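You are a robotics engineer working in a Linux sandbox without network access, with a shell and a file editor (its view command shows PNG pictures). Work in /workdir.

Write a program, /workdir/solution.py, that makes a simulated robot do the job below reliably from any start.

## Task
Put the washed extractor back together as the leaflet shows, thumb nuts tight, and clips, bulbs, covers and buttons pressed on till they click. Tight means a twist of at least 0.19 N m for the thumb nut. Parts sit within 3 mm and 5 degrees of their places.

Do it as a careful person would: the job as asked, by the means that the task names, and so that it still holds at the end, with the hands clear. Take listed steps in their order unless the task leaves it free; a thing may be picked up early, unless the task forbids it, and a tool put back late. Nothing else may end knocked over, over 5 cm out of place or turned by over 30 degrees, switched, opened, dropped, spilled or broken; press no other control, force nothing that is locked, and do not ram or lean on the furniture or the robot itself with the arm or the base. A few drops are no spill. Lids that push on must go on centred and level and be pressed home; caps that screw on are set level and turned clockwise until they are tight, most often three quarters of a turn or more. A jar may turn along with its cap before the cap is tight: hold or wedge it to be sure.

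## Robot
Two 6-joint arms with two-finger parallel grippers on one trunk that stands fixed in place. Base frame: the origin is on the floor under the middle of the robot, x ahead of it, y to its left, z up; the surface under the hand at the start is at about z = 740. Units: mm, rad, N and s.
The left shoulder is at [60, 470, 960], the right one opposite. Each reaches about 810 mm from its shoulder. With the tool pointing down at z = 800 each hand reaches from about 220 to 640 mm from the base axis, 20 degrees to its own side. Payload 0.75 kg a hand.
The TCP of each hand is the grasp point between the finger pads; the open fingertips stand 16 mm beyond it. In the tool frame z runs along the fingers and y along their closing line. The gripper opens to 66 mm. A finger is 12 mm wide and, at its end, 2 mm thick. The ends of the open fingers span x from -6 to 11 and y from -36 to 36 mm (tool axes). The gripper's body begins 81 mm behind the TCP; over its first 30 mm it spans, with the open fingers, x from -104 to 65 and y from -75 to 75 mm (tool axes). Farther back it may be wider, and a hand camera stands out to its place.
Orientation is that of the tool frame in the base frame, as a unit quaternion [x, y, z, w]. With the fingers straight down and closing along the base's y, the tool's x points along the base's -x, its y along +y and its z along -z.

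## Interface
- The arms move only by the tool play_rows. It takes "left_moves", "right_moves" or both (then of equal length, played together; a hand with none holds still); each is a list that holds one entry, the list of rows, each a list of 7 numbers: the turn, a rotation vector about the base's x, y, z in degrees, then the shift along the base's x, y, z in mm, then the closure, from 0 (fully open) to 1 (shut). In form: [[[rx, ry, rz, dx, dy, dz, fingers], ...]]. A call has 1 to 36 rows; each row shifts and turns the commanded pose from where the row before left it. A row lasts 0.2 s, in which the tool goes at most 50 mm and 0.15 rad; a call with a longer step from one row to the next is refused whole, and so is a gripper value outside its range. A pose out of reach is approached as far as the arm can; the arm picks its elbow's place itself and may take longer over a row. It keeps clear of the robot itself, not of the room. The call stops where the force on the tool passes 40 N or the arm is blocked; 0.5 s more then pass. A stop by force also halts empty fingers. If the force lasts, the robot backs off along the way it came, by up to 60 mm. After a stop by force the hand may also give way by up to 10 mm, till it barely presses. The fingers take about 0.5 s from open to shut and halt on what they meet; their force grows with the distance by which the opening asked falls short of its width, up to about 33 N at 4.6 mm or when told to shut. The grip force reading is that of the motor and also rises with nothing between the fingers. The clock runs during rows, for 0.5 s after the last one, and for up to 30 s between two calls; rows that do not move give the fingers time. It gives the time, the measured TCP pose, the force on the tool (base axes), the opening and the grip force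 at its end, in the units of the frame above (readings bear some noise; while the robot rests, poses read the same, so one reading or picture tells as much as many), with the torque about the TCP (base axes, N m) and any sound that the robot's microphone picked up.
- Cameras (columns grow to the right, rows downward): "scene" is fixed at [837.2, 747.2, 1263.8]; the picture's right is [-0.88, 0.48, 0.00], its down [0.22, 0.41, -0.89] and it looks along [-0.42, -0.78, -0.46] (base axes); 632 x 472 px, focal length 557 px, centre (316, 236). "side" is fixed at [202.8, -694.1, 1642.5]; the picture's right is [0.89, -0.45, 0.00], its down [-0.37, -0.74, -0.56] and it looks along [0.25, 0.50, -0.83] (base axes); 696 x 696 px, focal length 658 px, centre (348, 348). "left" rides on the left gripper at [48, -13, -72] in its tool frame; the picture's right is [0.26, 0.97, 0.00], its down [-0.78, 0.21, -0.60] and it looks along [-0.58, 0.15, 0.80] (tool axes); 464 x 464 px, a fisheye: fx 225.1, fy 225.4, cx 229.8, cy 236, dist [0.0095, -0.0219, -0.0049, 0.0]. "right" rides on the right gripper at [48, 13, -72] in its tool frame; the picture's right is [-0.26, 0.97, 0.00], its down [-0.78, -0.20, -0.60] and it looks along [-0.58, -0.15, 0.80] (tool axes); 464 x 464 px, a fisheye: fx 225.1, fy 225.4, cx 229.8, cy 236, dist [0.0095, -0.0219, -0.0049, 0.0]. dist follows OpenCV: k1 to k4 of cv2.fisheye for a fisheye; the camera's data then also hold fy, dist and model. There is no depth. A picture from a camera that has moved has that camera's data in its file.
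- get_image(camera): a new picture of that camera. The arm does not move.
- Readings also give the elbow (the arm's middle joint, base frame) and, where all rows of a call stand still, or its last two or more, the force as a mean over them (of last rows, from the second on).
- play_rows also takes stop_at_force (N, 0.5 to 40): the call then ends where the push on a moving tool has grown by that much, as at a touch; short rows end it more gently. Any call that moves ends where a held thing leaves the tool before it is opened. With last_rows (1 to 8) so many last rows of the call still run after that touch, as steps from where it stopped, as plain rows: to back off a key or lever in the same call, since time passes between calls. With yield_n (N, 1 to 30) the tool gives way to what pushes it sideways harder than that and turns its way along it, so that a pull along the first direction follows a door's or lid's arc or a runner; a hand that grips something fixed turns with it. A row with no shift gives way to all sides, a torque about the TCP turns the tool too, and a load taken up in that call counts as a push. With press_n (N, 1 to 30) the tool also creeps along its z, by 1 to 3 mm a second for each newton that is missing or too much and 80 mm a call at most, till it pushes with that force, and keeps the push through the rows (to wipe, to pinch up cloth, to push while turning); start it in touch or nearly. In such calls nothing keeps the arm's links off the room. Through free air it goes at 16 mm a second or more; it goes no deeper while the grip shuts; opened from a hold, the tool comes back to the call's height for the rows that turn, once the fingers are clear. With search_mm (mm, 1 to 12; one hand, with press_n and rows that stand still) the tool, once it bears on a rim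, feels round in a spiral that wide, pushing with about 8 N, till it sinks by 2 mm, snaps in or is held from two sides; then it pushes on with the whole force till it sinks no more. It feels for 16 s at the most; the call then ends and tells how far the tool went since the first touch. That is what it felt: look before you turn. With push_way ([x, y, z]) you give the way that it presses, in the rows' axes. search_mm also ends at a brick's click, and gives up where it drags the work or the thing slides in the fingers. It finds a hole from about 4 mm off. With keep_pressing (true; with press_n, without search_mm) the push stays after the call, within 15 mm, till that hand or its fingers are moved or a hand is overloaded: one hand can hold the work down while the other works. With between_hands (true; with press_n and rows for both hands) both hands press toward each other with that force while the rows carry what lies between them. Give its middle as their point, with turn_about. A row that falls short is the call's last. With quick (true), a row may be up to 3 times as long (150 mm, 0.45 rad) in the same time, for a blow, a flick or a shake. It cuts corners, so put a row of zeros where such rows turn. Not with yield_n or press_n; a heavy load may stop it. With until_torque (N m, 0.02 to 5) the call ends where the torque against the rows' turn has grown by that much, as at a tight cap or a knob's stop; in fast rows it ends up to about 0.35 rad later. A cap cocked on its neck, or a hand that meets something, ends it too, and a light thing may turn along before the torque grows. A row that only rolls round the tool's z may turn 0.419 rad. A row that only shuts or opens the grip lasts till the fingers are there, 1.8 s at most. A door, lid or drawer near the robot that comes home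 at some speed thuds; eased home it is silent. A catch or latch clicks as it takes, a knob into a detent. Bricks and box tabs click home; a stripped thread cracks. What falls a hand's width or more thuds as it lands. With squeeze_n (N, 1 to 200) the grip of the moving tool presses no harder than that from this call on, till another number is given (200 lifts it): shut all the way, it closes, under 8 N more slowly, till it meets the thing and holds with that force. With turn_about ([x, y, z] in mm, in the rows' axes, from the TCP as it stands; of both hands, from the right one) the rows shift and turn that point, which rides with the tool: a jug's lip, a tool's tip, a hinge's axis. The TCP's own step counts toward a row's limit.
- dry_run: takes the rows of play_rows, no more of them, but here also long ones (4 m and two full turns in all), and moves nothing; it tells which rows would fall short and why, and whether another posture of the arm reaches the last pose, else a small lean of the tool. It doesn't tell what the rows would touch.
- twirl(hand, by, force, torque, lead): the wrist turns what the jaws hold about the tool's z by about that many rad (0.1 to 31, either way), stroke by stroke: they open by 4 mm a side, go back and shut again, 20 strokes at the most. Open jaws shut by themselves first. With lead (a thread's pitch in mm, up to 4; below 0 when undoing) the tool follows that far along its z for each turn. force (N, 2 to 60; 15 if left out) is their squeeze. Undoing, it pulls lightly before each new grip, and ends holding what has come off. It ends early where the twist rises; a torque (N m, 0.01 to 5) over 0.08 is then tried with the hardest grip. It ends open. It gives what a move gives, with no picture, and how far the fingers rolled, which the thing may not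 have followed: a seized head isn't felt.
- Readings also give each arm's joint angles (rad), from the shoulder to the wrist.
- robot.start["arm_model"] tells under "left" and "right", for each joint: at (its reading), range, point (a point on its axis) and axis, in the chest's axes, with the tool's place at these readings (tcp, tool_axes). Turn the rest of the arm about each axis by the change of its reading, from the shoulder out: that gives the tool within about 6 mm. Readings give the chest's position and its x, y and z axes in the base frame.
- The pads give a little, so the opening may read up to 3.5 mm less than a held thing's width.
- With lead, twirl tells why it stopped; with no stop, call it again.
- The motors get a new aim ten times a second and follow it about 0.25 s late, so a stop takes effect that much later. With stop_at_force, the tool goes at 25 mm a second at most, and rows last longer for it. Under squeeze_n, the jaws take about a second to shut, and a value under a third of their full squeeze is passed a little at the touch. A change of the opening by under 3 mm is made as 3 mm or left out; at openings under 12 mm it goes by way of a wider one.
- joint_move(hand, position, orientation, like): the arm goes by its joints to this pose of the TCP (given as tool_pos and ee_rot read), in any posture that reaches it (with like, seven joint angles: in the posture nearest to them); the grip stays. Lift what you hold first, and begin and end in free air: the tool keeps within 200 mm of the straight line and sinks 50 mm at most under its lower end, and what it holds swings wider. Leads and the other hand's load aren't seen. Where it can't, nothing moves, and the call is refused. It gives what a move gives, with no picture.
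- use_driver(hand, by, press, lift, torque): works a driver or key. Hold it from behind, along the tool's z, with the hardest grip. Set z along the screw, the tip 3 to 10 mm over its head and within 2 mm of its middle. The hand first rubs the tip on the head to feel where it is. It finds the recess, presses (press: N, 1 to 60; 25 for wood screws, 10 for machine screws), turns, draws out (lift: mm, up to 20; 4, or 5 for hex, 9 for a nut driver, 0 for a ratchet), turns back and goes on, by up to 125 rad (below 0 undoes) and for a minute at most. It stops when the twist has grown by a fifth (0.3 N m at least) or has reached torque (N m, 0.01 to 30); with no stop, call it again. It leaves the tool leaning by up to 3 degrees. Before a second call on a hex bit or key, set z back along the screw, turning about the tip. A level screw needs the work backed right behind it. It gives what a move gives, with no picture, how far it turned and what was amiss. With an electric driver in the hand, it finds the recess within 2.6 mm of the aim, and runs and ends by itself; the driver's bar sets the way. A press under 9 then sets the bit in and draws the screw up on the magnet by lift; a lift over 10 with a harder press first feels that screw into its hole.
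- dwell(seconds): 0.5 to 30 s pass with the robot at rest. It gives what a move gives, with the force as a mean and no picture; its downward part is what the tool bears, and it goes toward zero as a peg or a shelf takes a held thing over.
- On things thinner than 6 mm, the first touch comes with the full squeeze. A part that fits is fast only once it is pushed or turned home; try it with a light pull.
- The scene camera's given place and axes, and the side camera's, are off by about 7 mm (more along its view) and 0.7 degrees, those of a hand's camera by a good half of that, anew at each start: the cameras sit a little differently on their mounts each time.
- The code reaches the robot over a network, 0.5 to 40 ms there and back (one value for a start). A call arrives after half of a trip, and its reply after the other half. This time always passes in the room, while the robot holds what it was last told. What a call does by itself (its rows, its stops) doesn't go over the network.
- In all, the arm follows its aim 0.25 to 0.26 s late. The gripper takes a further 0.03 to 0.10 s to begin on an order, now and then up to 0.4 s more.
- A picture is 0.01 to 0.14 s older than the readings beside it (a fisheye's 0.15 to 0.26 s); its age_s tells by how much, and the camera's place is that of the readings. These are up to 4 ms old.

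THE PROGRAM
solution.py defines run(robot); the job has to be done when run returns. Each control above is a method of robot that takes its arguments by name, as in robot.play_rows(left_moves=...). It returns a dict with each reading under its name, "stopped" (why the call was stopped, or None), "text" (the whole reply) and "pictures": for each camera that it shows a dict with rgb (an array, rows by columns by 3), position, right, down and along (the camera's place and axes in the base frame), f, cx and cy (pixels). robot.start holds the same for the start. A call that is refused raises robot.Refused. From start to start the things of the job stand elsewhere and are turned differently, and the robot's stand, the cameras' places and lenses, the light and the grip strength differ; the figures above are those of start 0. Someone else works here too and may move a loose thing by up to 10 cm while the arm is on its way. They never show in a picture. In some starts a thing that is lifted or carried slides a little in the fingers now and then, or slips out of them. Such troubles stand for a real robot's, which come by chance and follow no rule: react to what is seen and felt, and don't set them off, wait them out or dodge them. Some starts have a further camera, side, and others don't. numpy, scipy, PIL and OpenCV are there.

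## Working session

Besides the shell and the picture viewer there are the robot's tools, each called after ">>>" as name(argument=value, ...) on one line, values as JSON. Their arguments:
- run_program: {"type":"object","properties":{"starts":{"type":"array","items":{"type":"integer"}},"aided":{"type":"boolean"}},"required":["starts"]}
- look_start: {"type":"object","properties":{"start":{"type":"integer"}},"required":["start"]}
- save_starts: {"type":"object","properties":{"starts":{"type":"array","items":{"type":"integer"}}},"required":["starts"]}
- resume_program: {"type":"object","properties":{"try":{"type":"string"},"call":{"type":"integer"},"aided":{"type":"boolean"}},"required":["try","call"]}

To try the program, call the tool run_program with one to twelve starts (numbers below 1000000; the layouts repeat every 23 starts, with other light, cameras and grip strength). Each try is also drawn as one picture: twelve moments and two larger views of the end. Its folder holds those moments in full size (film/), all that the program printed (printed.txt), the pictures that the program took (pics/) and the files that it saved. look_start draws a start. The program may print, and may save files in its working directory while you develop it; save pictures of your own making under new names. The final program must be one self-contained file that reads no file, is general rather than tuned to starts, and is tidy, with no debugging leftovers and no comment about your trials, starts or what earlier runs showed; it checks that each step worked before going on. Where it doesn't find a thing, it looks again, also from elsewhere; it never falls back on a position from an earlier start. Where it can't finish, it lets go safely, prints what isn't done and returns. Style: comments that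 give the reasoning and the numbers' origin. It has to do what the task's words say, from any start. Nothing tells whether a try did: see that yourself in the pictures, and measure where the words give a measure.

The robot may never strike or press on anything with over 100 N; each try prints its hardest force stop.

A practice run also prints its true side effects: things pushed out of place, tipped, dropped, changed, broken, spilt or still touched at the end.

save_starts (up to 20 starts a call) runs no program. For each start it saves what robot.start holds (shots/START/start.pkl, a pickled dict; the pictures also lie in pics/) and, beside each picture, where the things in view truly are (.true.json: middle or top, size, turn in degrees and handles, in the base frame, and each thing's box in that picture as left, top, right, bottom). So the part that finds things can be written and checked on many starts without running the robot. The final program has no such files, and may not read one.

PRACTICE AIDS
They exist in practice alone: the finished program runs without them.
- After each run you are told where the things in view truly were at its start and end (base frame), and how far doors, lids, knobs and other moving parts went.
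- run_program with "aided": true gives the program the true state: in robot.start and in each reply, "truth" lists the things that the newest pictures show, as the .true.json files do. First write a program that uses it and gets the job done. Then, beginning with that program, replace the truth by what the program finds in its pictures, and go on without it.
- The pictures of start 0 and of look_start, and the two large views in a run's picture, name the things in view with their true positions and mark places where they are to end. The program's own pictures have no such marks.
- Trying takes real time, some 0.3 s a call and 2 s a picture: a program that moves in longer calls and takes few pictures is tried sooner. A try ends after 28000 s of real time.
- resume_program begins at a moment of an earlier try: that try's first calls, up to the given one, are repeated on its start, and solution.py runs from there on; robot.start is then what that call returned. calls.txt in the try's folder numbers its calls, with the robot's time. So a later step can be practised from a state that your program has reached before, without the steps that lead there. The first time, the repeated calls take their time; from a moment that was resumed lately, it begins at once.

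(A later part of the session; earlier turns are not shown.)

```bash
cd /workdir; wc -l src/*.py; ls runs | tail -15
```

```text
   201 src/10_geometry.py
   254 src/20_picture.py
    90 src/30_body.py
   235 src/35_parts.py
   233 src/40_arm.py
    72 src/60_survey.py
   122 src/65_scene.py
   205 src/70_plan.py
   278 src/72_planner.py
    32 src/75_steps.py
   330 src/80_carry.py
   242 src/90_job.py
  2294 total
015_start4
015_start8
015_start9
016_start46
016_start52
016_start54
016_start55
016_start56
016_start58
016_start59
016_start60
016_start63
016_start65
016_start66
016_start68
```

```bash
cd /workdir; cat src/10_geometry.py src/40_arm.py
```

```text
import copy
import dataclasses
import functools
import itertools

import cv2
import numpy as np
from scipy.optimize import least_squares
from scipy.spatial.transform import Rotation

# ----------------------------------------------------------------------------------------------
# Poses (4 x 4, mm) and the arm's kinematics
# ----------------------------------------------------------------------------------------------

DEG = np.pi / 180
UP = np.array([0.0, 0.0, 1.0])


def rot_x(a):
    c, s = np.cos(a), np.sin(a)
    return np.array([[1, 0, 0], [0, c, -s], [0, s, c]])


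def rot_y(a):
    c, s = np.cos(a), np.sin(a)
    return np.array([[c, 0, s], [0, 1, 0], [-s, 0, c]])


def rot_z(a):
    c, s = np.cos(a), np.sin(a)
    return np.array([[c, -s, 0], [s, c, 0], [0, 0, 1]])


def to_rotvec(R):
    return Rotation.from_matrix(R).as_rotvec()


def from_rotvec(v):
    return cv2.Rodrigues(np.array(v, float))[0]


def pose(R=None, p=(0, 0, 0)):
    T = np.eye(4)
    T[:3, 3] = p
    if R is not None:
        T[:3, :3] = R
    return T


def inverse(T):
    return pose(T[:3, :3].T, -T[:3, :3].T @ T[:3, 3])


def apply(T, points):
    return np.asarray(points, float) @ T[:3, :3].T + T[:3, 3]


def shifted(T, d):
    return pose(T[:3, :3], T[:3, 3] + d)


def raised(T, height):
    return shifted(T, height * UP)


def turned(T, R, about):
    """T after the base-frame rotation R about a point."""
    return pose(R @ T[:3, :3], about + R @ (T[:3, 3] - about))


def small(x):
    """The pose of a shift and a rotation vector."""
    return pose(from_rotvec(x[3:]), x[:3])


def gap(A, B):
    """Shift and rotation vector from A to B, in A's own axes."""
    D = inverse(A) @ B
    return np.r_[D[:3, 3], to_rotvec(D[:3, :3])]


def norm(v):
    return float(np.linalg.norm(v))


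def wrap(a, period=2 * np.pi):
    return (a + period / 2) % period - period / 2


def yaw_of(T):
    return np.arctan2(T[1, 0], T[0, 0])


def lean_of(T):
    return np.arccos(np.clip(T[2, 2], -1, 1))


def tool_axes(heading, tilt):
    """Closing line level; the fingers point down and, by tilt, toward the heading."""
    return rot_z(heading) @ rot_y(np.pi - tilt)


def toward(heading):
    return np.array([np.cos(heading), np.sin(heading), 0.0])


def heading_of(T):
    return np.arctan2(-T[0, 1], T[1, 1])


class Kinematics:
    """Waist, shoulder, elbow and a roll-pitch-roll wrist; all sizes from the robot's arm_model."""

    def __init__(self, model, chest):
        real = [0, 1, 3, 4, 5, 6]  # the third of the seven listed joints does not move
        points, at = np.array(model["point"]) + chest, np.array(model["at"])
        self.limits = np.array(model["range"])[real]
        self.shoulder = points[1]
        self.sense = np.sign(model["axis"][0][2])  # one arm is the mirror image of the other
        upper = points[3] - points[1]
        self.upper, self.fore = norm(upper), norm(points[5] - points[3])
        self.hand = norm(model["tcp"] + chest - points[5])
        out = rot_z(self.sense * at[0])[:, 0]
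        self.bend = np.arctan2(upper @ out, upper[2]) - at[1]  # the upper arm is cranked

    def links(self, q):
        """The tool's pose, the joints' axes and a point on each."""
        s = self.sense
        waist = rot_z(s * q[0])
        elbow = self.shoulder + waist @ rot_y(q[1] + self.bend)[:, 2] * self.upper
        fore = waist @ rot_y(q[1] + q[2])
        wrist = elbow + fore[:, 2] * self.fore
        rolled = fore @ rot_z(s * q[3])
        R = rolled @ rot_y(q[4]) @ rot_z(s * q[5])
        axes = [s * UP, waist[:, 1], waist[:, 1], s * fore[:, 2], rolled[:, 1], s * R[:, 2]]
        points = [self.shoulder, self.shoulder, elbow, wrist, wrist, wrist]
        return pose(R, wrist + R[:, 2] * self.hand), np.array(axes), np.array(points)

    def forward(self, q):
        return self.links(q)[0]

    def jacobian(self, q, point):
        _, axes, points = self.links(q)
        return np.vstack([np.cross(axes, point - points).T, axes.T])

    def wrist(self, T):
        return T[..., :3, 3] - T[..., :3, 2] * self.hand - self.shoulder

    def bearing(self, p):
        return np.arctan2(p[1] - self.shoulder[1], p[0] - self.shoulder[0])

    def solve(self, T):
        """Joint angles with the elbow up, for a pose or a stack of them. A pose too far away gives
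        the stretched arm."""
        (x, y, z), a, b, s = self.wrist(T).T, self.upper, self.fore, self.sense
        bearing = np.arctan2(y, x)
        elbow = np.arccos(np.clip((x * x + y * y + z * z - a * a - b * b) / (2 * a * b), -1, 1))
        lift = np.arctan2(np.hypot(x, y), z) - np.arctan2(b * np.sin(elbow), a + b * np.cos(elbow))
        cb, sb, cp, sp = np.cos(bearing), np.sin(bearing), np.cos(lift + elbow), np.sin(lift + elbow)
        forearm = np.array([[cb * cp, sb * cp, -sp], [-sb, cb, 0 * cb], [cb * sp, sb * sp, cp]])
        M = np.einsum("ij...,...jk->ik...", forearm, T[..., :3, :3])
        return np.array([s * bearing, lift - self.bend, elbow + self.bend, s * np.arctan2(M[1, 2], M[0, 2]),
                         np.arccos(np.clip(M[2, 2], -1, 1)), s * np.arctan2(M[2, 1], -M[2, 0])]).T

    def reach_left(self, T):
        """How many mm farther out the wrist could go: till the arm is stretched or, low down, till
        the shoulder is at its end (a degree of it is worth 3 mm there)."""
        return np.minimum(self.upper + self.fore - 3 - np.linalg.norm(self.wrist(T), axis=-1),
                          3 * ((self.limits[1, 1] - self.solve(T).T[1]) / DEG - 1.5))

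    def spare(self, T):
        """The reach left; below 0 for a pose to keep out of. Near a straight wrist the arm flips
        it, and the last joint needs room to turn."""
        q = self.solve(T).T / DEG
        return np.where((14 < q[4]) & (q[4] < 118) & (abs(q[3]) < 115) & (abs(q[5]) < 167) & (q[2] < 170), self.reach_left(T), -1.0)

    def straight(self, A, B, step=25.0):
        """Poses along a line from A to B, without A."""
        d, w = B[:3, 3] - A[:3, 3], to_rotvec(B[:3, :3] @ A[:3, :3].T)
        n = int(max(norm(d) / step, norm(w) / 0.1)) + 1
        return [pose(from_rotvec(w * t) @ A[:3, :3], A[:3, 3] + d * t) for t in np.arange(1, n + 1) / n]

    def swing(self, A, B):
        """Poses from A to B, without A, with the wrist going round the shoulder. Such a way stays
        in reach, keeps a held part level and never winds the last joint past its end."""
        ends, tilts = [], []
        for T in (A, B):
            w = self.wrist(T)
            bearing = np.arctan2(w[1], w[0])
            ends.append(np.array([np.hypot(w[0], w[1]), w[2], bearing, wrap(heading_of(T) - bearing)]))
            tilts.append(rot_z(-heading_of(T)) @ T[:3, :3])
        change, tip = ends[1] - ends[0], to_rotvec(tilts[1] @ tilts[0].T)
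        turn = np.hypot(change[2] + change[3], norm(tip))
        length = norm([change[0], change[1], change[2] * max(ends[0][0], ends[1][0])]) + self.hand * norm(tip)
        n, out = int(max(length / 35, turn / 0.12)) + 1, []
        for t in np.arange(1, n + 1) / n:
            r, z, bearing, roll = ends[0] + t * change
            R = rot_z(bearing + roll) @ from_rotvec(tip * t) @ tilts[0]
            out.append(pose(R, self.shoulder + [r * np.cos(bearing), r * np.sin(bearing), z] + R[:, 2] * self.hand))
        return out

# ----------------------------------------------------------------------------------------------
# One arm: readings, pictures and motion
# ----------------------------------------------------------------------------------------------

FULL_OPENING = 66.0
PAD = np.array([4.0, 0.0, 12.0])  # the point of the tool that is brought onto a part's axis
SQUEEZE = 30  # N, a little under the gripper's full force
STIFFNESS = 1000 * np.array([90, 240, 310, 55, 140, 100])  # of the joints in N mm a radian, from how a pushing tool gives way
# A finger in the tool frame, y counted outward from its pad: two convex pieces, and three edges
# of its outline with the background on their left. Measured in the hand cameras' pictures.
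BLADE = np.array([(-0.8, 0, 16), (9, 0, 16), (9, 2, 16), (-0.8, 2, 16), (-21, 6, -40), (18, 23, -30), (18, 5, -30),
                  (-29, 10, -64), (14, 28, -52)])
KNUCKLE = np.array([(x, y, z) for y in (6, 28) for x, z in ((20, -37), (25, -43), (27, -49), (15, -78), (-27, -75))])
FINGER_EDGES = np.vstack([line((-15.1, 4.0, -23.2), (-0.8, 0, 16), 2.5), line((-0.8, 0, 16), (9, 0, 16), 1),
                          line((9, 2, 16), (14.5, 14.3, -11.6), 2.5)])


def both_fingers(points, opening):
    one = points + [0, opening / 2, 0]
    return one, one * [1, -1, 1]


class Arm:
    def __init__(self, robot, name):
        self.robot, self.name, self.side = robot, name, 1 if name == "left" else -1
        start = robot.start
        self.kin = Kinematics(start["arm_model"][name], np.array(start["chest position"]).round())
        self.offsets = np.zeros(6)  # true joint angles less the read ones
        self.slack = np.zeros(6)  # where in its dead band each joint's command stands
        self.load = np.zeros(6)  # how much farther it stands, to make the tool push
        self.closure, self.sounds = 0.0, ""
        self.failed = []  # tool poses at which something went wrong
        self.cast = np.ones(3, np.float32)
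        heading = self.side * 5 * DEG  # parked high over its own side, out of the other arm's way
        self.parking = pose(tool_axes(heading, 0), self.kin.shoulder + 330 * toward(heading) + 30 * UP)
        self.read(start)
        self.given_mount = inverse(self.kin.forward(self.q)) @ Picture(start["pictures"][name]).given
        self.mount = self.given_mount.copy()  # the camera's true pose in the tool frame

    def read(self, reply):
        name = self.name
        self.q = self.kin.solve(pose(Rotation.from_quat(reply[name + "_ee_rot"]).as_matrix(), reply[name + "_tool_pos"]))
        self.width = reply[name + "_width"]
        self.force = np.array(reply[name + "_wrist_force"])
        self.reply = reply
        self.sounds += "".join(text for text in reply["text"].splitlines() if text.startswith("heard"))

    @property
    def pose(self):
        return self.kin.forward(self.q + self.offsets)

    # ---- pictures

    def look(self):
        self.read(self.robot.dwell(seconds=0.6))  # a picture is up to 0.26 s old, and the arm creeps on after a move
        return self.develop(Picture(self.robot.get_image(camera=self.name)["pictures"][self.name]))

    def develop(self, picture, margin=2):
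        """Give a picture its true pose and strike out the fingers, with a margin in pixels."""
        if not hasattr(picture, "q"):
            picture.q, picture.width = self.kin.solve(picture.given @ inverse(self.given_mount)), self.width
        picture.tool = self.kin.forward(picture.q + self.offsets)
        picture.pose, picture.cast = picture.tool @ self.mount, self.cast
        covered = np.zeros_like(picture.disc)
        covered[415:] = 1  # the gripper's rail
        for piece in (*both_fingers(BLADE, picture.width), *both_fingers(KNUCKLE, picture.width)):
            P = apply(inverse(self.mount), piece)
            P = P[cv2.convexHull((P[:, :2] / np.maximum(P[:, 2:], 1)).astype(np.float32), returnPoints=False)[:, 0]]
            border = np.linspace(P, np.roll(P, -1, 0), 6, endpoint=False, axis=1).reshape(-1, 3)
            cv2.fillPoly(covered, [np.round(picture.project(border)).astype(np.int32)], 1)
        picture.free = picture.disc & (1 - cv2.dilate(covered, np.ones((2 * margin + 1,) * 2, np.uint8)))
        return picture

    def fit_fingers(self, pictures):
        """Where the open fingers stand before the camera. In the mean of many pictures they alone
        stay sharp. The mount is off by some millimetres, but hardly turned."""
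        view, mean = copy.copy(pictures[0]), np.mean([p.pale() for p in pictures], 0)
        view.pose, view.free = self.given_mount, view.disc
        one = FINGER_EDGES + [0, view.width / 2, 0, 0, 0, 0]
        edges = [(np.vstack([one, one * [1, -1, 1, -1, 1, -1]]), mean)]
        fits = [Fit(view, pose(p=shift), lambda T: edges, (14, 10, 7, 5, 3, 2, 2), pose(), [5] * 3 + [0.2 * DEG] * 3)
                for shift in np.vstack([np.zeros(3), 5 * np.eye(3), -5 * np.eye(3)])]
        return max(fits, key=lambda fit: fit.support)

    # ---- motion

    def play(self, rows, **options):
        self.read(self.robot.play_rows(**{self.name + "_moves": [rows]}, **options))
        return self.reply

    def still(self, count):
        return [[0, 0, 0, 0, 0, 0, self.closure]] * count

    def rows(self, A, B):
        shift, turn = B[:3, 3] - A[:3, 3], to_rotvec(B[:3, :3] @ A[:3, :3].T)
        n = int(max(norm(shift) / 49, norm(turn) / 0.148)) + 1  # a row may go 50 mm and 0.15 rad
        return [[*(turn / DEG / n).tolist(), *(shift / n).tolist(), self.closure]] * n

    def dead_band(self):
        """Half the angle by which a joint's command can move before friction lets the joint
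        follow, as slow ramps show it; the shoulder's grows with its load."""
        reach = norm(self.kin.wrist(self.pose)[:2])
        return np.array([0.23, 0.68 + 0.3 * (reach - 450) / 150, 0.47, 0.07, 0.06, 0.19]) * DEG

    def command(self, q):
        """The pose to ask for so that the joints come to read q: the arm's weight bends the
        shoulder, the elbow and the wrist by so many degrees."""
        T, axes, _ = self.kin.links(q)
        reach, lever = norm(self.kin.wrist(T)[:2]), axes[4] @ np.cross(UP, T[:3, 2])
        return self.kin.forward(q - np.array([0, 1.13 + 0.41 * (reach - 450) / 150, 0.55, 0, 0.5 * lever, 0]) * DEG)

    def drive(self, goals, rest=1, forces=None, **options):
        """Take the arm through true joint angles, pushing with a force at each if any is given;
        tells whether it got through. Each joint's command runs ahead of the joint by its dead
        band, so that the joint turns round when the path does; that of a joint which is to stay
        goes to the middle of the band, where small errors don't move it."""
        band, start, q, slack, rows = self.dead_band(), self.q, self.q + self.load, self.slack, []
        if forces is not None:
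            goals = [goal + self.kin.jacobian(goal, apply(self.kin.forward(goal), PAD))[:3].T @ force / STIFFNESS for goal, force in zip(goals, forces)]
        command = self.command(q + slack)
        for goal in np.array(goals) - self.offsets:
            slack = np.where(np.abs(goal - q) > 0.05 * DEG, np.sign(goal - q) * np.maximum(band, slack * np.sign(goal - q)), 0.6 * slack)
            q, target = goal, self.command(goal + slack)
            rows += self.rows(command, target)
            command = target
        rows += self.still(rest)
        for first in range(0, len(rows), 36):
            if self.play(rows[first:first + 36], **options)["stopped"]:
                self.slack = self.load = np.zeros(6)  # after a stop the command is the measured pose
                return False
        self.load = (q - self.q) * (forces is not None)
        stuck = (np.abs(self.q - start) < 0.12 * DEG) & (forces is None)
        self.slack = np.where(stuck, np.clip(slack + q - self.q, -2 * band, 2 * band), np.clip(slack, -band, band))
        return True

    def follow(self, path, **options):
        return self.drive([self.kin.solve(T) for T in path], **options)

    def line(self, T, step=25.0, **options):
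        return self.follow(self.kin.straight(self.pose, T, step), **options)

    def swing(self, T, **options):
        return self.follow(self.kin.swing(self.pose, T), **options)

    def steer(self, T, point, **options):
        """A short move that brings a point of the tool to where it would be at T. The waist and
        the shoulder stick most, so the wrist takes up small errors by leaning a little."""
        now = self.pose
        rise = (apply(T, point) - apply(now, point))[2]
        base = raised(now, rise) if abs(rise) > 1.5 else now
        error = np.r_[apply(T, point) - apply(base, point), to_rotvec(T[:3, :3] @ base[:3, :3].T)]
        if norm(error[:3]) > 4 or norm(error[3:]) > 2 * DEG:
            return self.line(T, 12, **options)
        q = self.kin.solve(base)
        weights = 1 / np.array([0.25, 0.25, 0.7, 1.2 * DEG, 1.2 * DEG, 0.5 * DEG])
        ease = np.array([0.15, 0.3 if abs(rise) > 3 else 0.1, 0.5, 2, 2, 1]) * DEG
        A = weights[:, None] * self.kin.jacobian(q, apply(base, point)) * ease
        step = ease * np.linalg.solve(A.T @ A + np.eye(6), A.T @ (weights * error))
        return self.drive(np.linspace(self.q + self.offsets, q + step, int(abs(rise) / 10) + 2)[1:], **options)

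    def settle(self, T, point, within=1.0, tries=4):
        """Correct by the readings until the point is within so many mm sideways, twice that in height."""
        for _ in range(tries):
            near = norm((apply(T, point) - apply(self.pose, point)) * [1, 1, 0.5]) < within and norm(gap(self.pose, T)[3:]) < 1.5 * DEG
            if near or not self.steer(T, point):
                break

    def press(self, force):
        """Push straight down with so many N. Merely aiming lower would also push sideways, as hard
        as downward when the hand leans."""
        self.drive([self.q + self.offsets] * 8, 3, np.linspace(0, -force * UP, 9)[1:])

    def relax(self):
        """Stop pushing, or the hand would drop when it opens. The joints' friction keeps a few N up."""
        self.play(self.rows(self.command(self.q + self.slack + self.load), self.command(self.q)) + self.still(1))
        self.slack = self.load = np.zeros(6)

    def feel(self, span):
        """Push down lightly, feeling round for a hole within so many mm."""
        if not self.play(self.still(5), press_n=8, push_way=[0, 0, -1], search_mm=span)["stopped"]:
            self.play(self.still(5), press_n=1, push_way=[0, 0, -1])
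        self.slack = self.load = np.zeros(6)

    def preset(self, opening):
        """The opening for the moves to come."""
        self.closure = float(np.clip(1 - opening / FULL_OPENING, 0, 1))

    def open(self, opening, rest=3):
        self.preset(opening)
        self.play(self.still(rest))

    def shut(self, squeeze=SQUEEZE):
        self.preset(0)
        self.play(self.still(4), squeeze_n=squeeze)

    def within_reach(self, T, spare=24):
        """T, drawn toward the shoulder as far as needed."""
        while self.kin.reach_left(T) < spare:
            T = shifted(T, -4 * toward(self.kin.bearing(T[:3, 3])))
        return T

    @property
    def parked(self):
        return norm(gap(self.pose, self.parking)[:3]) < 40

    def park(self):
        if not self.parked:
            self.swing(self.parking)


def calibrate(arms, views, fingers, body):
    """Joint offsets, camera mounts and the body's pose that explain the views, each an arm, a
    picture and the body's pose in the camera. The spreads are what the readings are off by."""
    noise = np.array([0.6] * 3 + [0.15 * DEG] * 3)
    spread = np.array([1, 1, 1, 2.5, 2.5, 2.5]) * DEG
    units = np.array([1, 1, 1, DEG, DEG, DEG])

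    def adopt(x):
        for arm, own in zip(arms, x[4:].reshape(2, 12)):
            arm.offsets = own[:6] * spread
            arm.mount = inverse(fingers[arm].pose @ small(own[6:] * units)) @ arm.given_mount
        return pose(rot_z(yaw_of(body) + x[3] * DEG), [*(body[:2, 3] + x[:2]), TABLE + BODY_HEIGHT + x[2]])

    def misfit(x):
        back = inverse(adopt(x))
        out = [gap(inverse(M), back @ arm.kin.forward(p.q + arm.offsets) @ arm.mount) / noise for arm, p, M in views]
        for arm, own in zip(arms, x[4:].reshape(2, 12)):
            out += [own[:6], (own[6:] * units) @ np.linalg.cholesky(fingers[arm].information)]
        return np.concatenate(out + [x[:4] / [50, 50, 3, 10]])

    return adopt(least_squares(misfit, np.zeros(28), loss="soft_l1", f_scale=2).x)
```

```bash
cd /workdir; cat src/80_carry.py
```

```text
# ----------------------------------------------------------------------------------------------
# Handling one part
# ----------------------------------------------------------------------------------------------

class Setback(Exception):
    """Something didn't work out; the hands are empty and the step can be planned anew."""


class GiveUp(Exception):
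    """The job can't be finished."""


class Carry:
    """One move of a part: picked up, brought along, and set down or put into its seat."""

    def __init__(self, job, part, move):
        self.job, self.scene, self.part, self.kind = job, job.scene, part, part.kind
        self.move, self.arm, self.seat = move, move.arm, move.seat
        self.body = job.scene.body  # as this arm sees it, which makes up for the errors of its readings
        self.hold = None  # the part's pose in the tool frame
        self.bias = np.zeros(3)  # added to the aim after the part has caught on one side of its seat

    # ---- taking

    def find(self, span):
        """Look for the loose part within so many mm of where it was last seen, then round about."""
        part, picture, things = self.part, self.arm.look(), self.scene.things(self.part)
        turns = [a + b for a in range(-20, 21, 10) for b in (0, 180)] if is_lying(part.pose) else range(-10, 11, 5)
        seen = fit_resting(picture, self.kind, part.pose, things, span, turns, leeway=3)
        if seen.merit < 0.6:
            others = [p for p in self.scene.loose if p is not part and p.kind is self.kind]
            near = [s for s in detect(picture, [self.kind], part.middle, 160, things) if s.merit > 0.45 and not any(overlap(s, p) for p in others)]
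            seen = max([seen, *near], key=lambda s: s.merit)
        before, now = part.pose, aligned(self.kind, seen.pose, part.pose)
        note(self.arm, picture, "find", (self.kind, seen.pose), merit=seen.merit, moved=gap(before, now))
        if seen.merit < 0.35:
            self.arm.failed.append(self.move.pick.tool)
            self.job.lose(part, part.middle, "isn't where it was")
        part.pose = now
        if norm(gap(before, now) * [1, 1, 1, 60, 60, 60]) > 14:
            raise Setback(f"the {self.kind.name} has moved")

    def pick(self):
        arm, part, grip = self.arm, self.part, self.move.pick
        aim = inverse(part.pose) @ grip.tool
        arm.preset(grip.opening)
        self.job.travel(arm, raised(grip.tool, 75))
        self.find(12)
        arm.line(raised(part.pose @ aim, 28))
        arm.settle(raised(part.pose @ aim, 28), PAD, 3.0, 1)
        self.find(6)
        self.close_on(part.pose @ aim)
        self.taken_at = arm.pose
        arm.line(raised(arm.pose, 26))
        self.check_hold()

    def take_in_place(self, z):
        """Grip the part where it stands in its seat, at this height."""
        arm, grip = self.arm, self.move.pick
        arm.preset(grip.opening)
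        self.job.travel(arm, raised(grip.tool, 35))
        self.inspect(z)
        tool = self.body @ self.seat.at(z) @ inverse(self.move.goal) @ grip.tool
        arm.steer(raised(tool, 15), PAD)
        self.close_on(tool, self.body @ self.seat.at(z))

    def close_on(self, tool, T=None):
        """Grip the part, which is at T or where it was last seen."""
        arm, grip = self.arm, self.move.pick
        arm.steer(tool, PAD)
        arm.settle(tool, PAD, 1.0, 3)
        straightened = turned(self.part.pose if T is None else T, rot_z(grip.askew), apply(tool, PAD))
        self.hold = inverse(tool) @ straightened
        self.hold[[0, 2], 3] = (inverse(arm.pose) @ straightened)[[0, 2], 3]  # the pads centre it along y
        missed = norm(apply(tool, PAD) - apply(arm.pose, PAD))
        if missed < 5:
            arm.shut()
        note(arm, None, "grip", off=gap(tool, arm.pose), missed=missed, width=arm.width, want=grip.width)
        if missed >= 5 or not -5 < arm.width - grip.width < 2 + 12 * abs(grip.askew):  # the pads give by up to 3.5 mm
            arm.failed.append(grip.tool)
            self.let_go(grip.opening)
            raise Setback(f"no good grip on the {self.kind.name}")

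    def check_hold(self):
        if self.arm.width < 0.5 * self.move.pick.width:
            self.job.lose(self.part, apply(self.arm.pose, PAD), "slipped out")

    def let_go(self, opening):
        self.arm.open(opening)
        self.arm.line(raised(self.arm.pose, 35))

    # ---- carrying

    def bring(self, tool):
        self.job.travel(self.arm, tool, apply(self.hold, self.kind.rims[::3, :3]), self.part)
        self.check_hold()

    def look(self):
        """The part's pose in the fingers and the body's, from one picture; gives the angle by
        which the part has pivoted since the last look."""
        picture, before = self.arm.look(), self.hold
        fit = fit_held(picture, self.kind, picture.tool @ before, apply(picture.tool, PAD), [(BODY, self.body)])
        self.hold = inverse(picture.tool) @ fit.pose
        turn = to_rotvec(self.hold[:3, :3] @ before[:3, :3].T)
        note(self.arm, picture, "sight", (self.kind, fit.pose), held=fit.support, slid=np.r_[apply(self.hold @ inverse(before), PAD) - PAD, turn], w=self.arm.width)
        if self.seat:
            self.body = self.job.see_body(picture, [(self.kind.solids, fit.pose)] + self.scene.covers(self.part))
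        return abs(turn[1])

    def allows(self, tool):
        """Whether the hand can get to a pose that differs from the planned one."""
        points = hand_cloud(round(self.move.pick.width))[0]
        return self.arm.kin.spare(tool) >= 0 and self.scene.obstacles(self.part).room(apply(tool, points), -1) >= 0

    def set_down(self, planned, goal, opening):
        """Leave the part at a resting place; level, if the hand can lean as that needs."""
        arm, middle = self.arm, (0, 0, self.kind.height / 2)
        self.bring(raised(planned, 30))
        self.look()
        tool = aligned(self.kind, goal, planned @ self.hold) @ inverse(self.hold)
        if not self.allows(tool):
            tool = shifted(planned, apply(goal, middle) - apply(planned @ self.hold, middle))
            tool = raised(tool, apply(goal, self.kind.rims[:, :3])[:, 2].min() - apply(tool @ self.hold, self.kind.rims[:, :3])[:, 2].min())
        arm.steer(raised(tool, 8), PAD)
        arm.settle(raised(tool, 8), PAD, 2.0, 1)
        for _ in range(2):  # a little too low, so that the part doesn't drop when the fingers open
            arm.steer(raised(tool, -2), PAD)
        note(arm, None, "rest", off=gap(tool, arm.pose), lean=np.degrees(gap(planned, tool)[3:]))
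        self.check_hold()
        self.part.pose = shifted(goal, (apply(arm.pose @ self.hold, middle) - apply(goal, middle)) * [1, 1, 0])
        self.let_go(opening)

    # ---- fitting

    def tool_at(self, z):
        seat = shifted(self.body @ self.seat.at(z), self.bias)
        return aligned(self.kind, seat, self.move.place.tool @ self.hold) @ inverse(self.hold)

    def offset(self):
        """The foot's offset from the seat's axis and its height over the top face, by the readings."""
        return (inverse(self.body @ self.seat.at(0)) @ self.arm.pose @ self.hold)[:3, 3]

    def aim(self, z, within=None, tries=0):
        if self.arm.steer(self.tool_at(z), self.hold[:3, 3], rest=2):
            self.arm.settle(self.tool_at(z), self.hold[:3, 3], within, tries)
        self.check_hold()

    def lower(self, depth):
        """Go down step by step, steering, till the part is at a depth or stops; tells which."""
        z, stalls = self.offset()[2], 0
        while z > depth + 1.5 and stalls < 2:  # once, it may just be the shoulder that sticks
            before, aim = z, max(z - (10 if z < self.seat.mouth - 11 else 5), depth - 1.5)
            self.aim(aim)
            z = self.offset()[2]
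            note(self.arm, None, "lower", at=self.offset())
            stalls += before - z < min(2.5, 0.5 * (before - aim))
        return z < depth + 2

    def caught(self):
        """Whether one end of a wide part has caught on its seat's rim. The hand doesn't feel that,
        as the part pivots in the fingers. The next aim is then nearer to the other end."""
        if self.kind.radius < 25 or self.look() < 2.5 * DEG:
            return False
        away = (self.arm.pose @ self.hold)[:3, 2] * [1, 1, 0]
        self.bias = self.bias + 1.5 * away / (norm(away) + 1e-9)
        return True

    def offer(self):
        """From over the seat, put the part in; tells whether it went in."""
        arm, seat = self.arm, self.seat
        depth = seat.rest + self.move.place.lift
        self.aim(seat.mouth + 3, 0.8, 4)
        note(arm, None, "offered", at=self.offset(), bias=self.bias)
        self.lower(max(depth, seat.mouth - 5))
        if self.caught():
            return False
        if not self.lower(depth) or self.kind is NUT:  # a nut has to sit square on its thread
            arm.feel(3)
            self.check_hold()
            note(arm, None, "searched", at=self.offset())
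            if self.offset()[2] < seat.mouth - 3:
                self.lower(depth)
        if self.clicked:
            return True
        if self.caught():
            return False
        off = self.offset()
        return seat.depth - 4 < off[2] < depth + 2.5 and norm(off[:2]) < 4.5

    def insert(self):
        """Tells whether the part went into its seat."""
        arm, seat = self.arm, self.seat
        self.bring(self.tool_at(seat.mouth + 30))
        self.look()
        arm.sounds = ""
        for attempt in range(4):
            if attempt:
                arm.line(raised(arm.pose, seat.mouth + 10 - self.offset()[2]))
            if not self.allows(self.tool_at(seat.rest + self.move.place.lift)):
                break
            self.aim(seat.mouth + 12, 2.0, 2)
            self.look()
            if self.offer():
                return True
        arm.failed.append(self.move.place.tool)
        return False

    @property
    def clicked(self):
        return self.arm.sounds.rfind("snap") > self.arm.sounds.rfind("pop")

    def press_home(self):
        """Push fits take up to 30 N; the joints' friction eats a few."""
        for force in (20, 27, 33):
            if not self.clicked:
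                self.arm.press(force)
                note(self.arm, None, "pressed", by=force, at=self.offset(), F=self.arm.force, w=self.arm.width)
        self.arm.relax()
        note(self.arm, None, "relaxed", at=self.offset(), F=self.arm.force)

    def inspect(self, z):
        """See the part in its seat, at about this height; gives the height seen, or None if the
        part doesn't sit there."""
        picture, kind, seat = self.arm.look(), self.kind, self.seat
        others = self.scene.covers(self.part)
        self.body = self.job.see_body(picture, [(kind.solids, self.body @ seat.at(z))] + others)
        guess, edges = self.body @ seat.at(z), kind.edges(picture, [(BODY, self.body)] + others, kind not in PALE)
        play = 2.5 if kind.period else 1
        fit = Fit(picture, guess, edges, (6, 4, 3, 2), guess, [play, play, 4, 0.01, 0.01, 0.02], doubt=0.3)
        height = (inverse(self.body) @ fit.pose)[2, 3]
        note(self.arm, picture, "inspect", (kind, fit.pose), self.body, at=gap(guess, fit.pose)[:3], want=float(z), sup=fit.support, n=fit.count, truth=guess)
        return height if fit.support > 0.3 else None


class Screwing(Carry):
    """Turning a thumb nut down, stroke by stroke. Its thread has a pitch of 1 mm and six turns;
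    it is tight some 15 degrees after it has come down. The fingers then slip on it at about
    0.35 N m, so a stroke too many does no harm."""
    FIRM = 0.27  # N m; the joints' friction alone reads up to 0.22

    def __init__(self, job, nut, sweep, seat, z):
        super().__init__(job, nut, Move(sweep.arm, Grip(0, None, 0), Grip(0, None, 0), None, seat))
        self.sweep, self.z, self.heading, self.turned = sweep, z, sweep.high, 0.0
        self.hold = inverse(raised(grasp(NUT, 0, sweep.tilt), 2))  # the fingertips stay clear of the guard's ears

    def tool(self, heading, lift=0.0):
        return pose(rot_z(heading * DEG), apply(self.body, (*self.seat.place, self.z + lift))) @ inverse(self.hold)

    def turn_to(self, heading, lift):
        count = int(abs(heading - self.heading) / 8) + 2
        self.arm.follow([self.tool(h, lift) for h in np.linspace(self.heading, heading, count)[1:]])
        self.heading = heading

    def twist(self):
        """The torque on the hand about the nut's axis, N m."""
        arm = self.arm
        lever = (arm.pose[:3, 3] - apply(self.body, (*self.seat.place, 0))) / 1000
        return arm.reply[arm.name + "_wrist_torque"][2] + np.cross(lever, arm.force)[2]

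    def stroke(self, high, low, lift):
        """Go back to one heading, so many mm over the nut, and turn it clockwise to another. Gives
        the twist that is left at the end, or None if the fingers didn't have the nut."""
        arm, twist = self.arm, None
        self.turn_to(high, lift)
        seen = self.inspect(self.z)
        if seen is not None:
            self.z = np.clip(0.7 * self.z + 0.3 * seen, self.seat.depth, self.seat.rest)
        if lift:
            arm.steer(self.tool(high, 14), PAD)
        arm.settle(self.tool(high), PAD, 0.8, 3)
        before = self.offset()
        if norm(before - self.z * UP) < 3.5:
            arm.shut()
            width = arm.width
            if abs(arm.width - 2 * NUT.radius) < 4:
                self.z = max(self.seat.depth, self.z - (high - low) / 360)
                self.turn_to(low, -1)
                twist = self.twist() if abs(arm.width - 2 * NUT.radius) < 4 else None
            note(arm, None, "stroke", by=high - low, z=float(self.z), before=before, after=self.offset(), twist=twist, F=arm.force, w0=width, w=arm.width)
            arm.open(Sweep.OPENING, 2)
        note(arm, None, "free", twist=self.twist(), missed=twist is None)
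        return twist

    def tighten(self):
        """Tells whether the nut ended down and tight. Strokes are short near the end, where the
        hand would otherwise roll off the nut."""
        sweep, turns = self.sweep, self.z - self.seat.depth
        self.arm.preset(Sweep.OPENING)
        self.job.travel(self.arm, self.tool(sweep.high, 30))
        middle, lift, firm, misses = (sweep.high + sweep.low) / 2, 30, 0, 0
        while firm < 3 and self.turned < turns + 1.5 and misses < 6:
            half = min(sweep.high - middle, max(22.5, 180 * (turns - 0.4 - self.turned)))
            twist = self.stroke(middle + half, middle - half, lift)
            lift, misses = (30, misses + 1) if twist is None else (0, misses)
            if twist is not None:
                self.turned += half / 180
                firm += self.turned > turns - 0.4 and twist > self.FIRM
        self.let_go(Sweep.OPENING)
        note(self.arm, None, "TIGHT", turned=float(self.turned), firm=firm, misses=misses, z=float(self.z))
        if misses < 6 and self.z < self.seat.depth + 1.5:
            return True
        self.arm.failed.append(self.tool(middle))
        return False


class Pulling(Carry):
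    """Sliding the body over the table by the knob of its guard."""

    def slide(self, shift):
        """The arm is too soft to follow a line under load, so the force that it takes is fed
        forward, and corrected by how far each step gets."""
        arm, way, force = self.arm, shift / norm(shift), 12.0
        self.take_in_place(self.seat.depth)
        start = arm.pose
        for _ in range(int(norm(shift) / 2) + 10):
            gone = (arm.pose[:3, 3] - start[:3, 3]) @ way
            if gone > norm(shift) - 3:
                break
            ahead = shifted(start, (gone + 20) * way)
            target = shifted(ahead, 0.7 * (arm.pose[:3, 3] - ahead[:3, 3]) * [1, 1, 0])
            arm.drive([arm.kin.solve(target)], 0, [force * way])
            step = (arm.pose[:3, 3] - start[:3, 3]) @ way - gone
            note(arm, None, "pull", force=force, step=step, off=arm.pose[:3, 3] - start[:3, 3], turn=np.degrees(gap(start, arm.pose)[3:]), F=arm.force)
            force = np.clip(force + 0.4 * (5 - step), 0, 30)
        arm.relax()
        self.body = self.scene.body = shifted(self.body, (arm.pose[:3, 3] - start[:3, 3]) * [1, 1, 0])
        self.let_go(self.move.pick.opening)
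        self.inspect(self.seat.depth)
```

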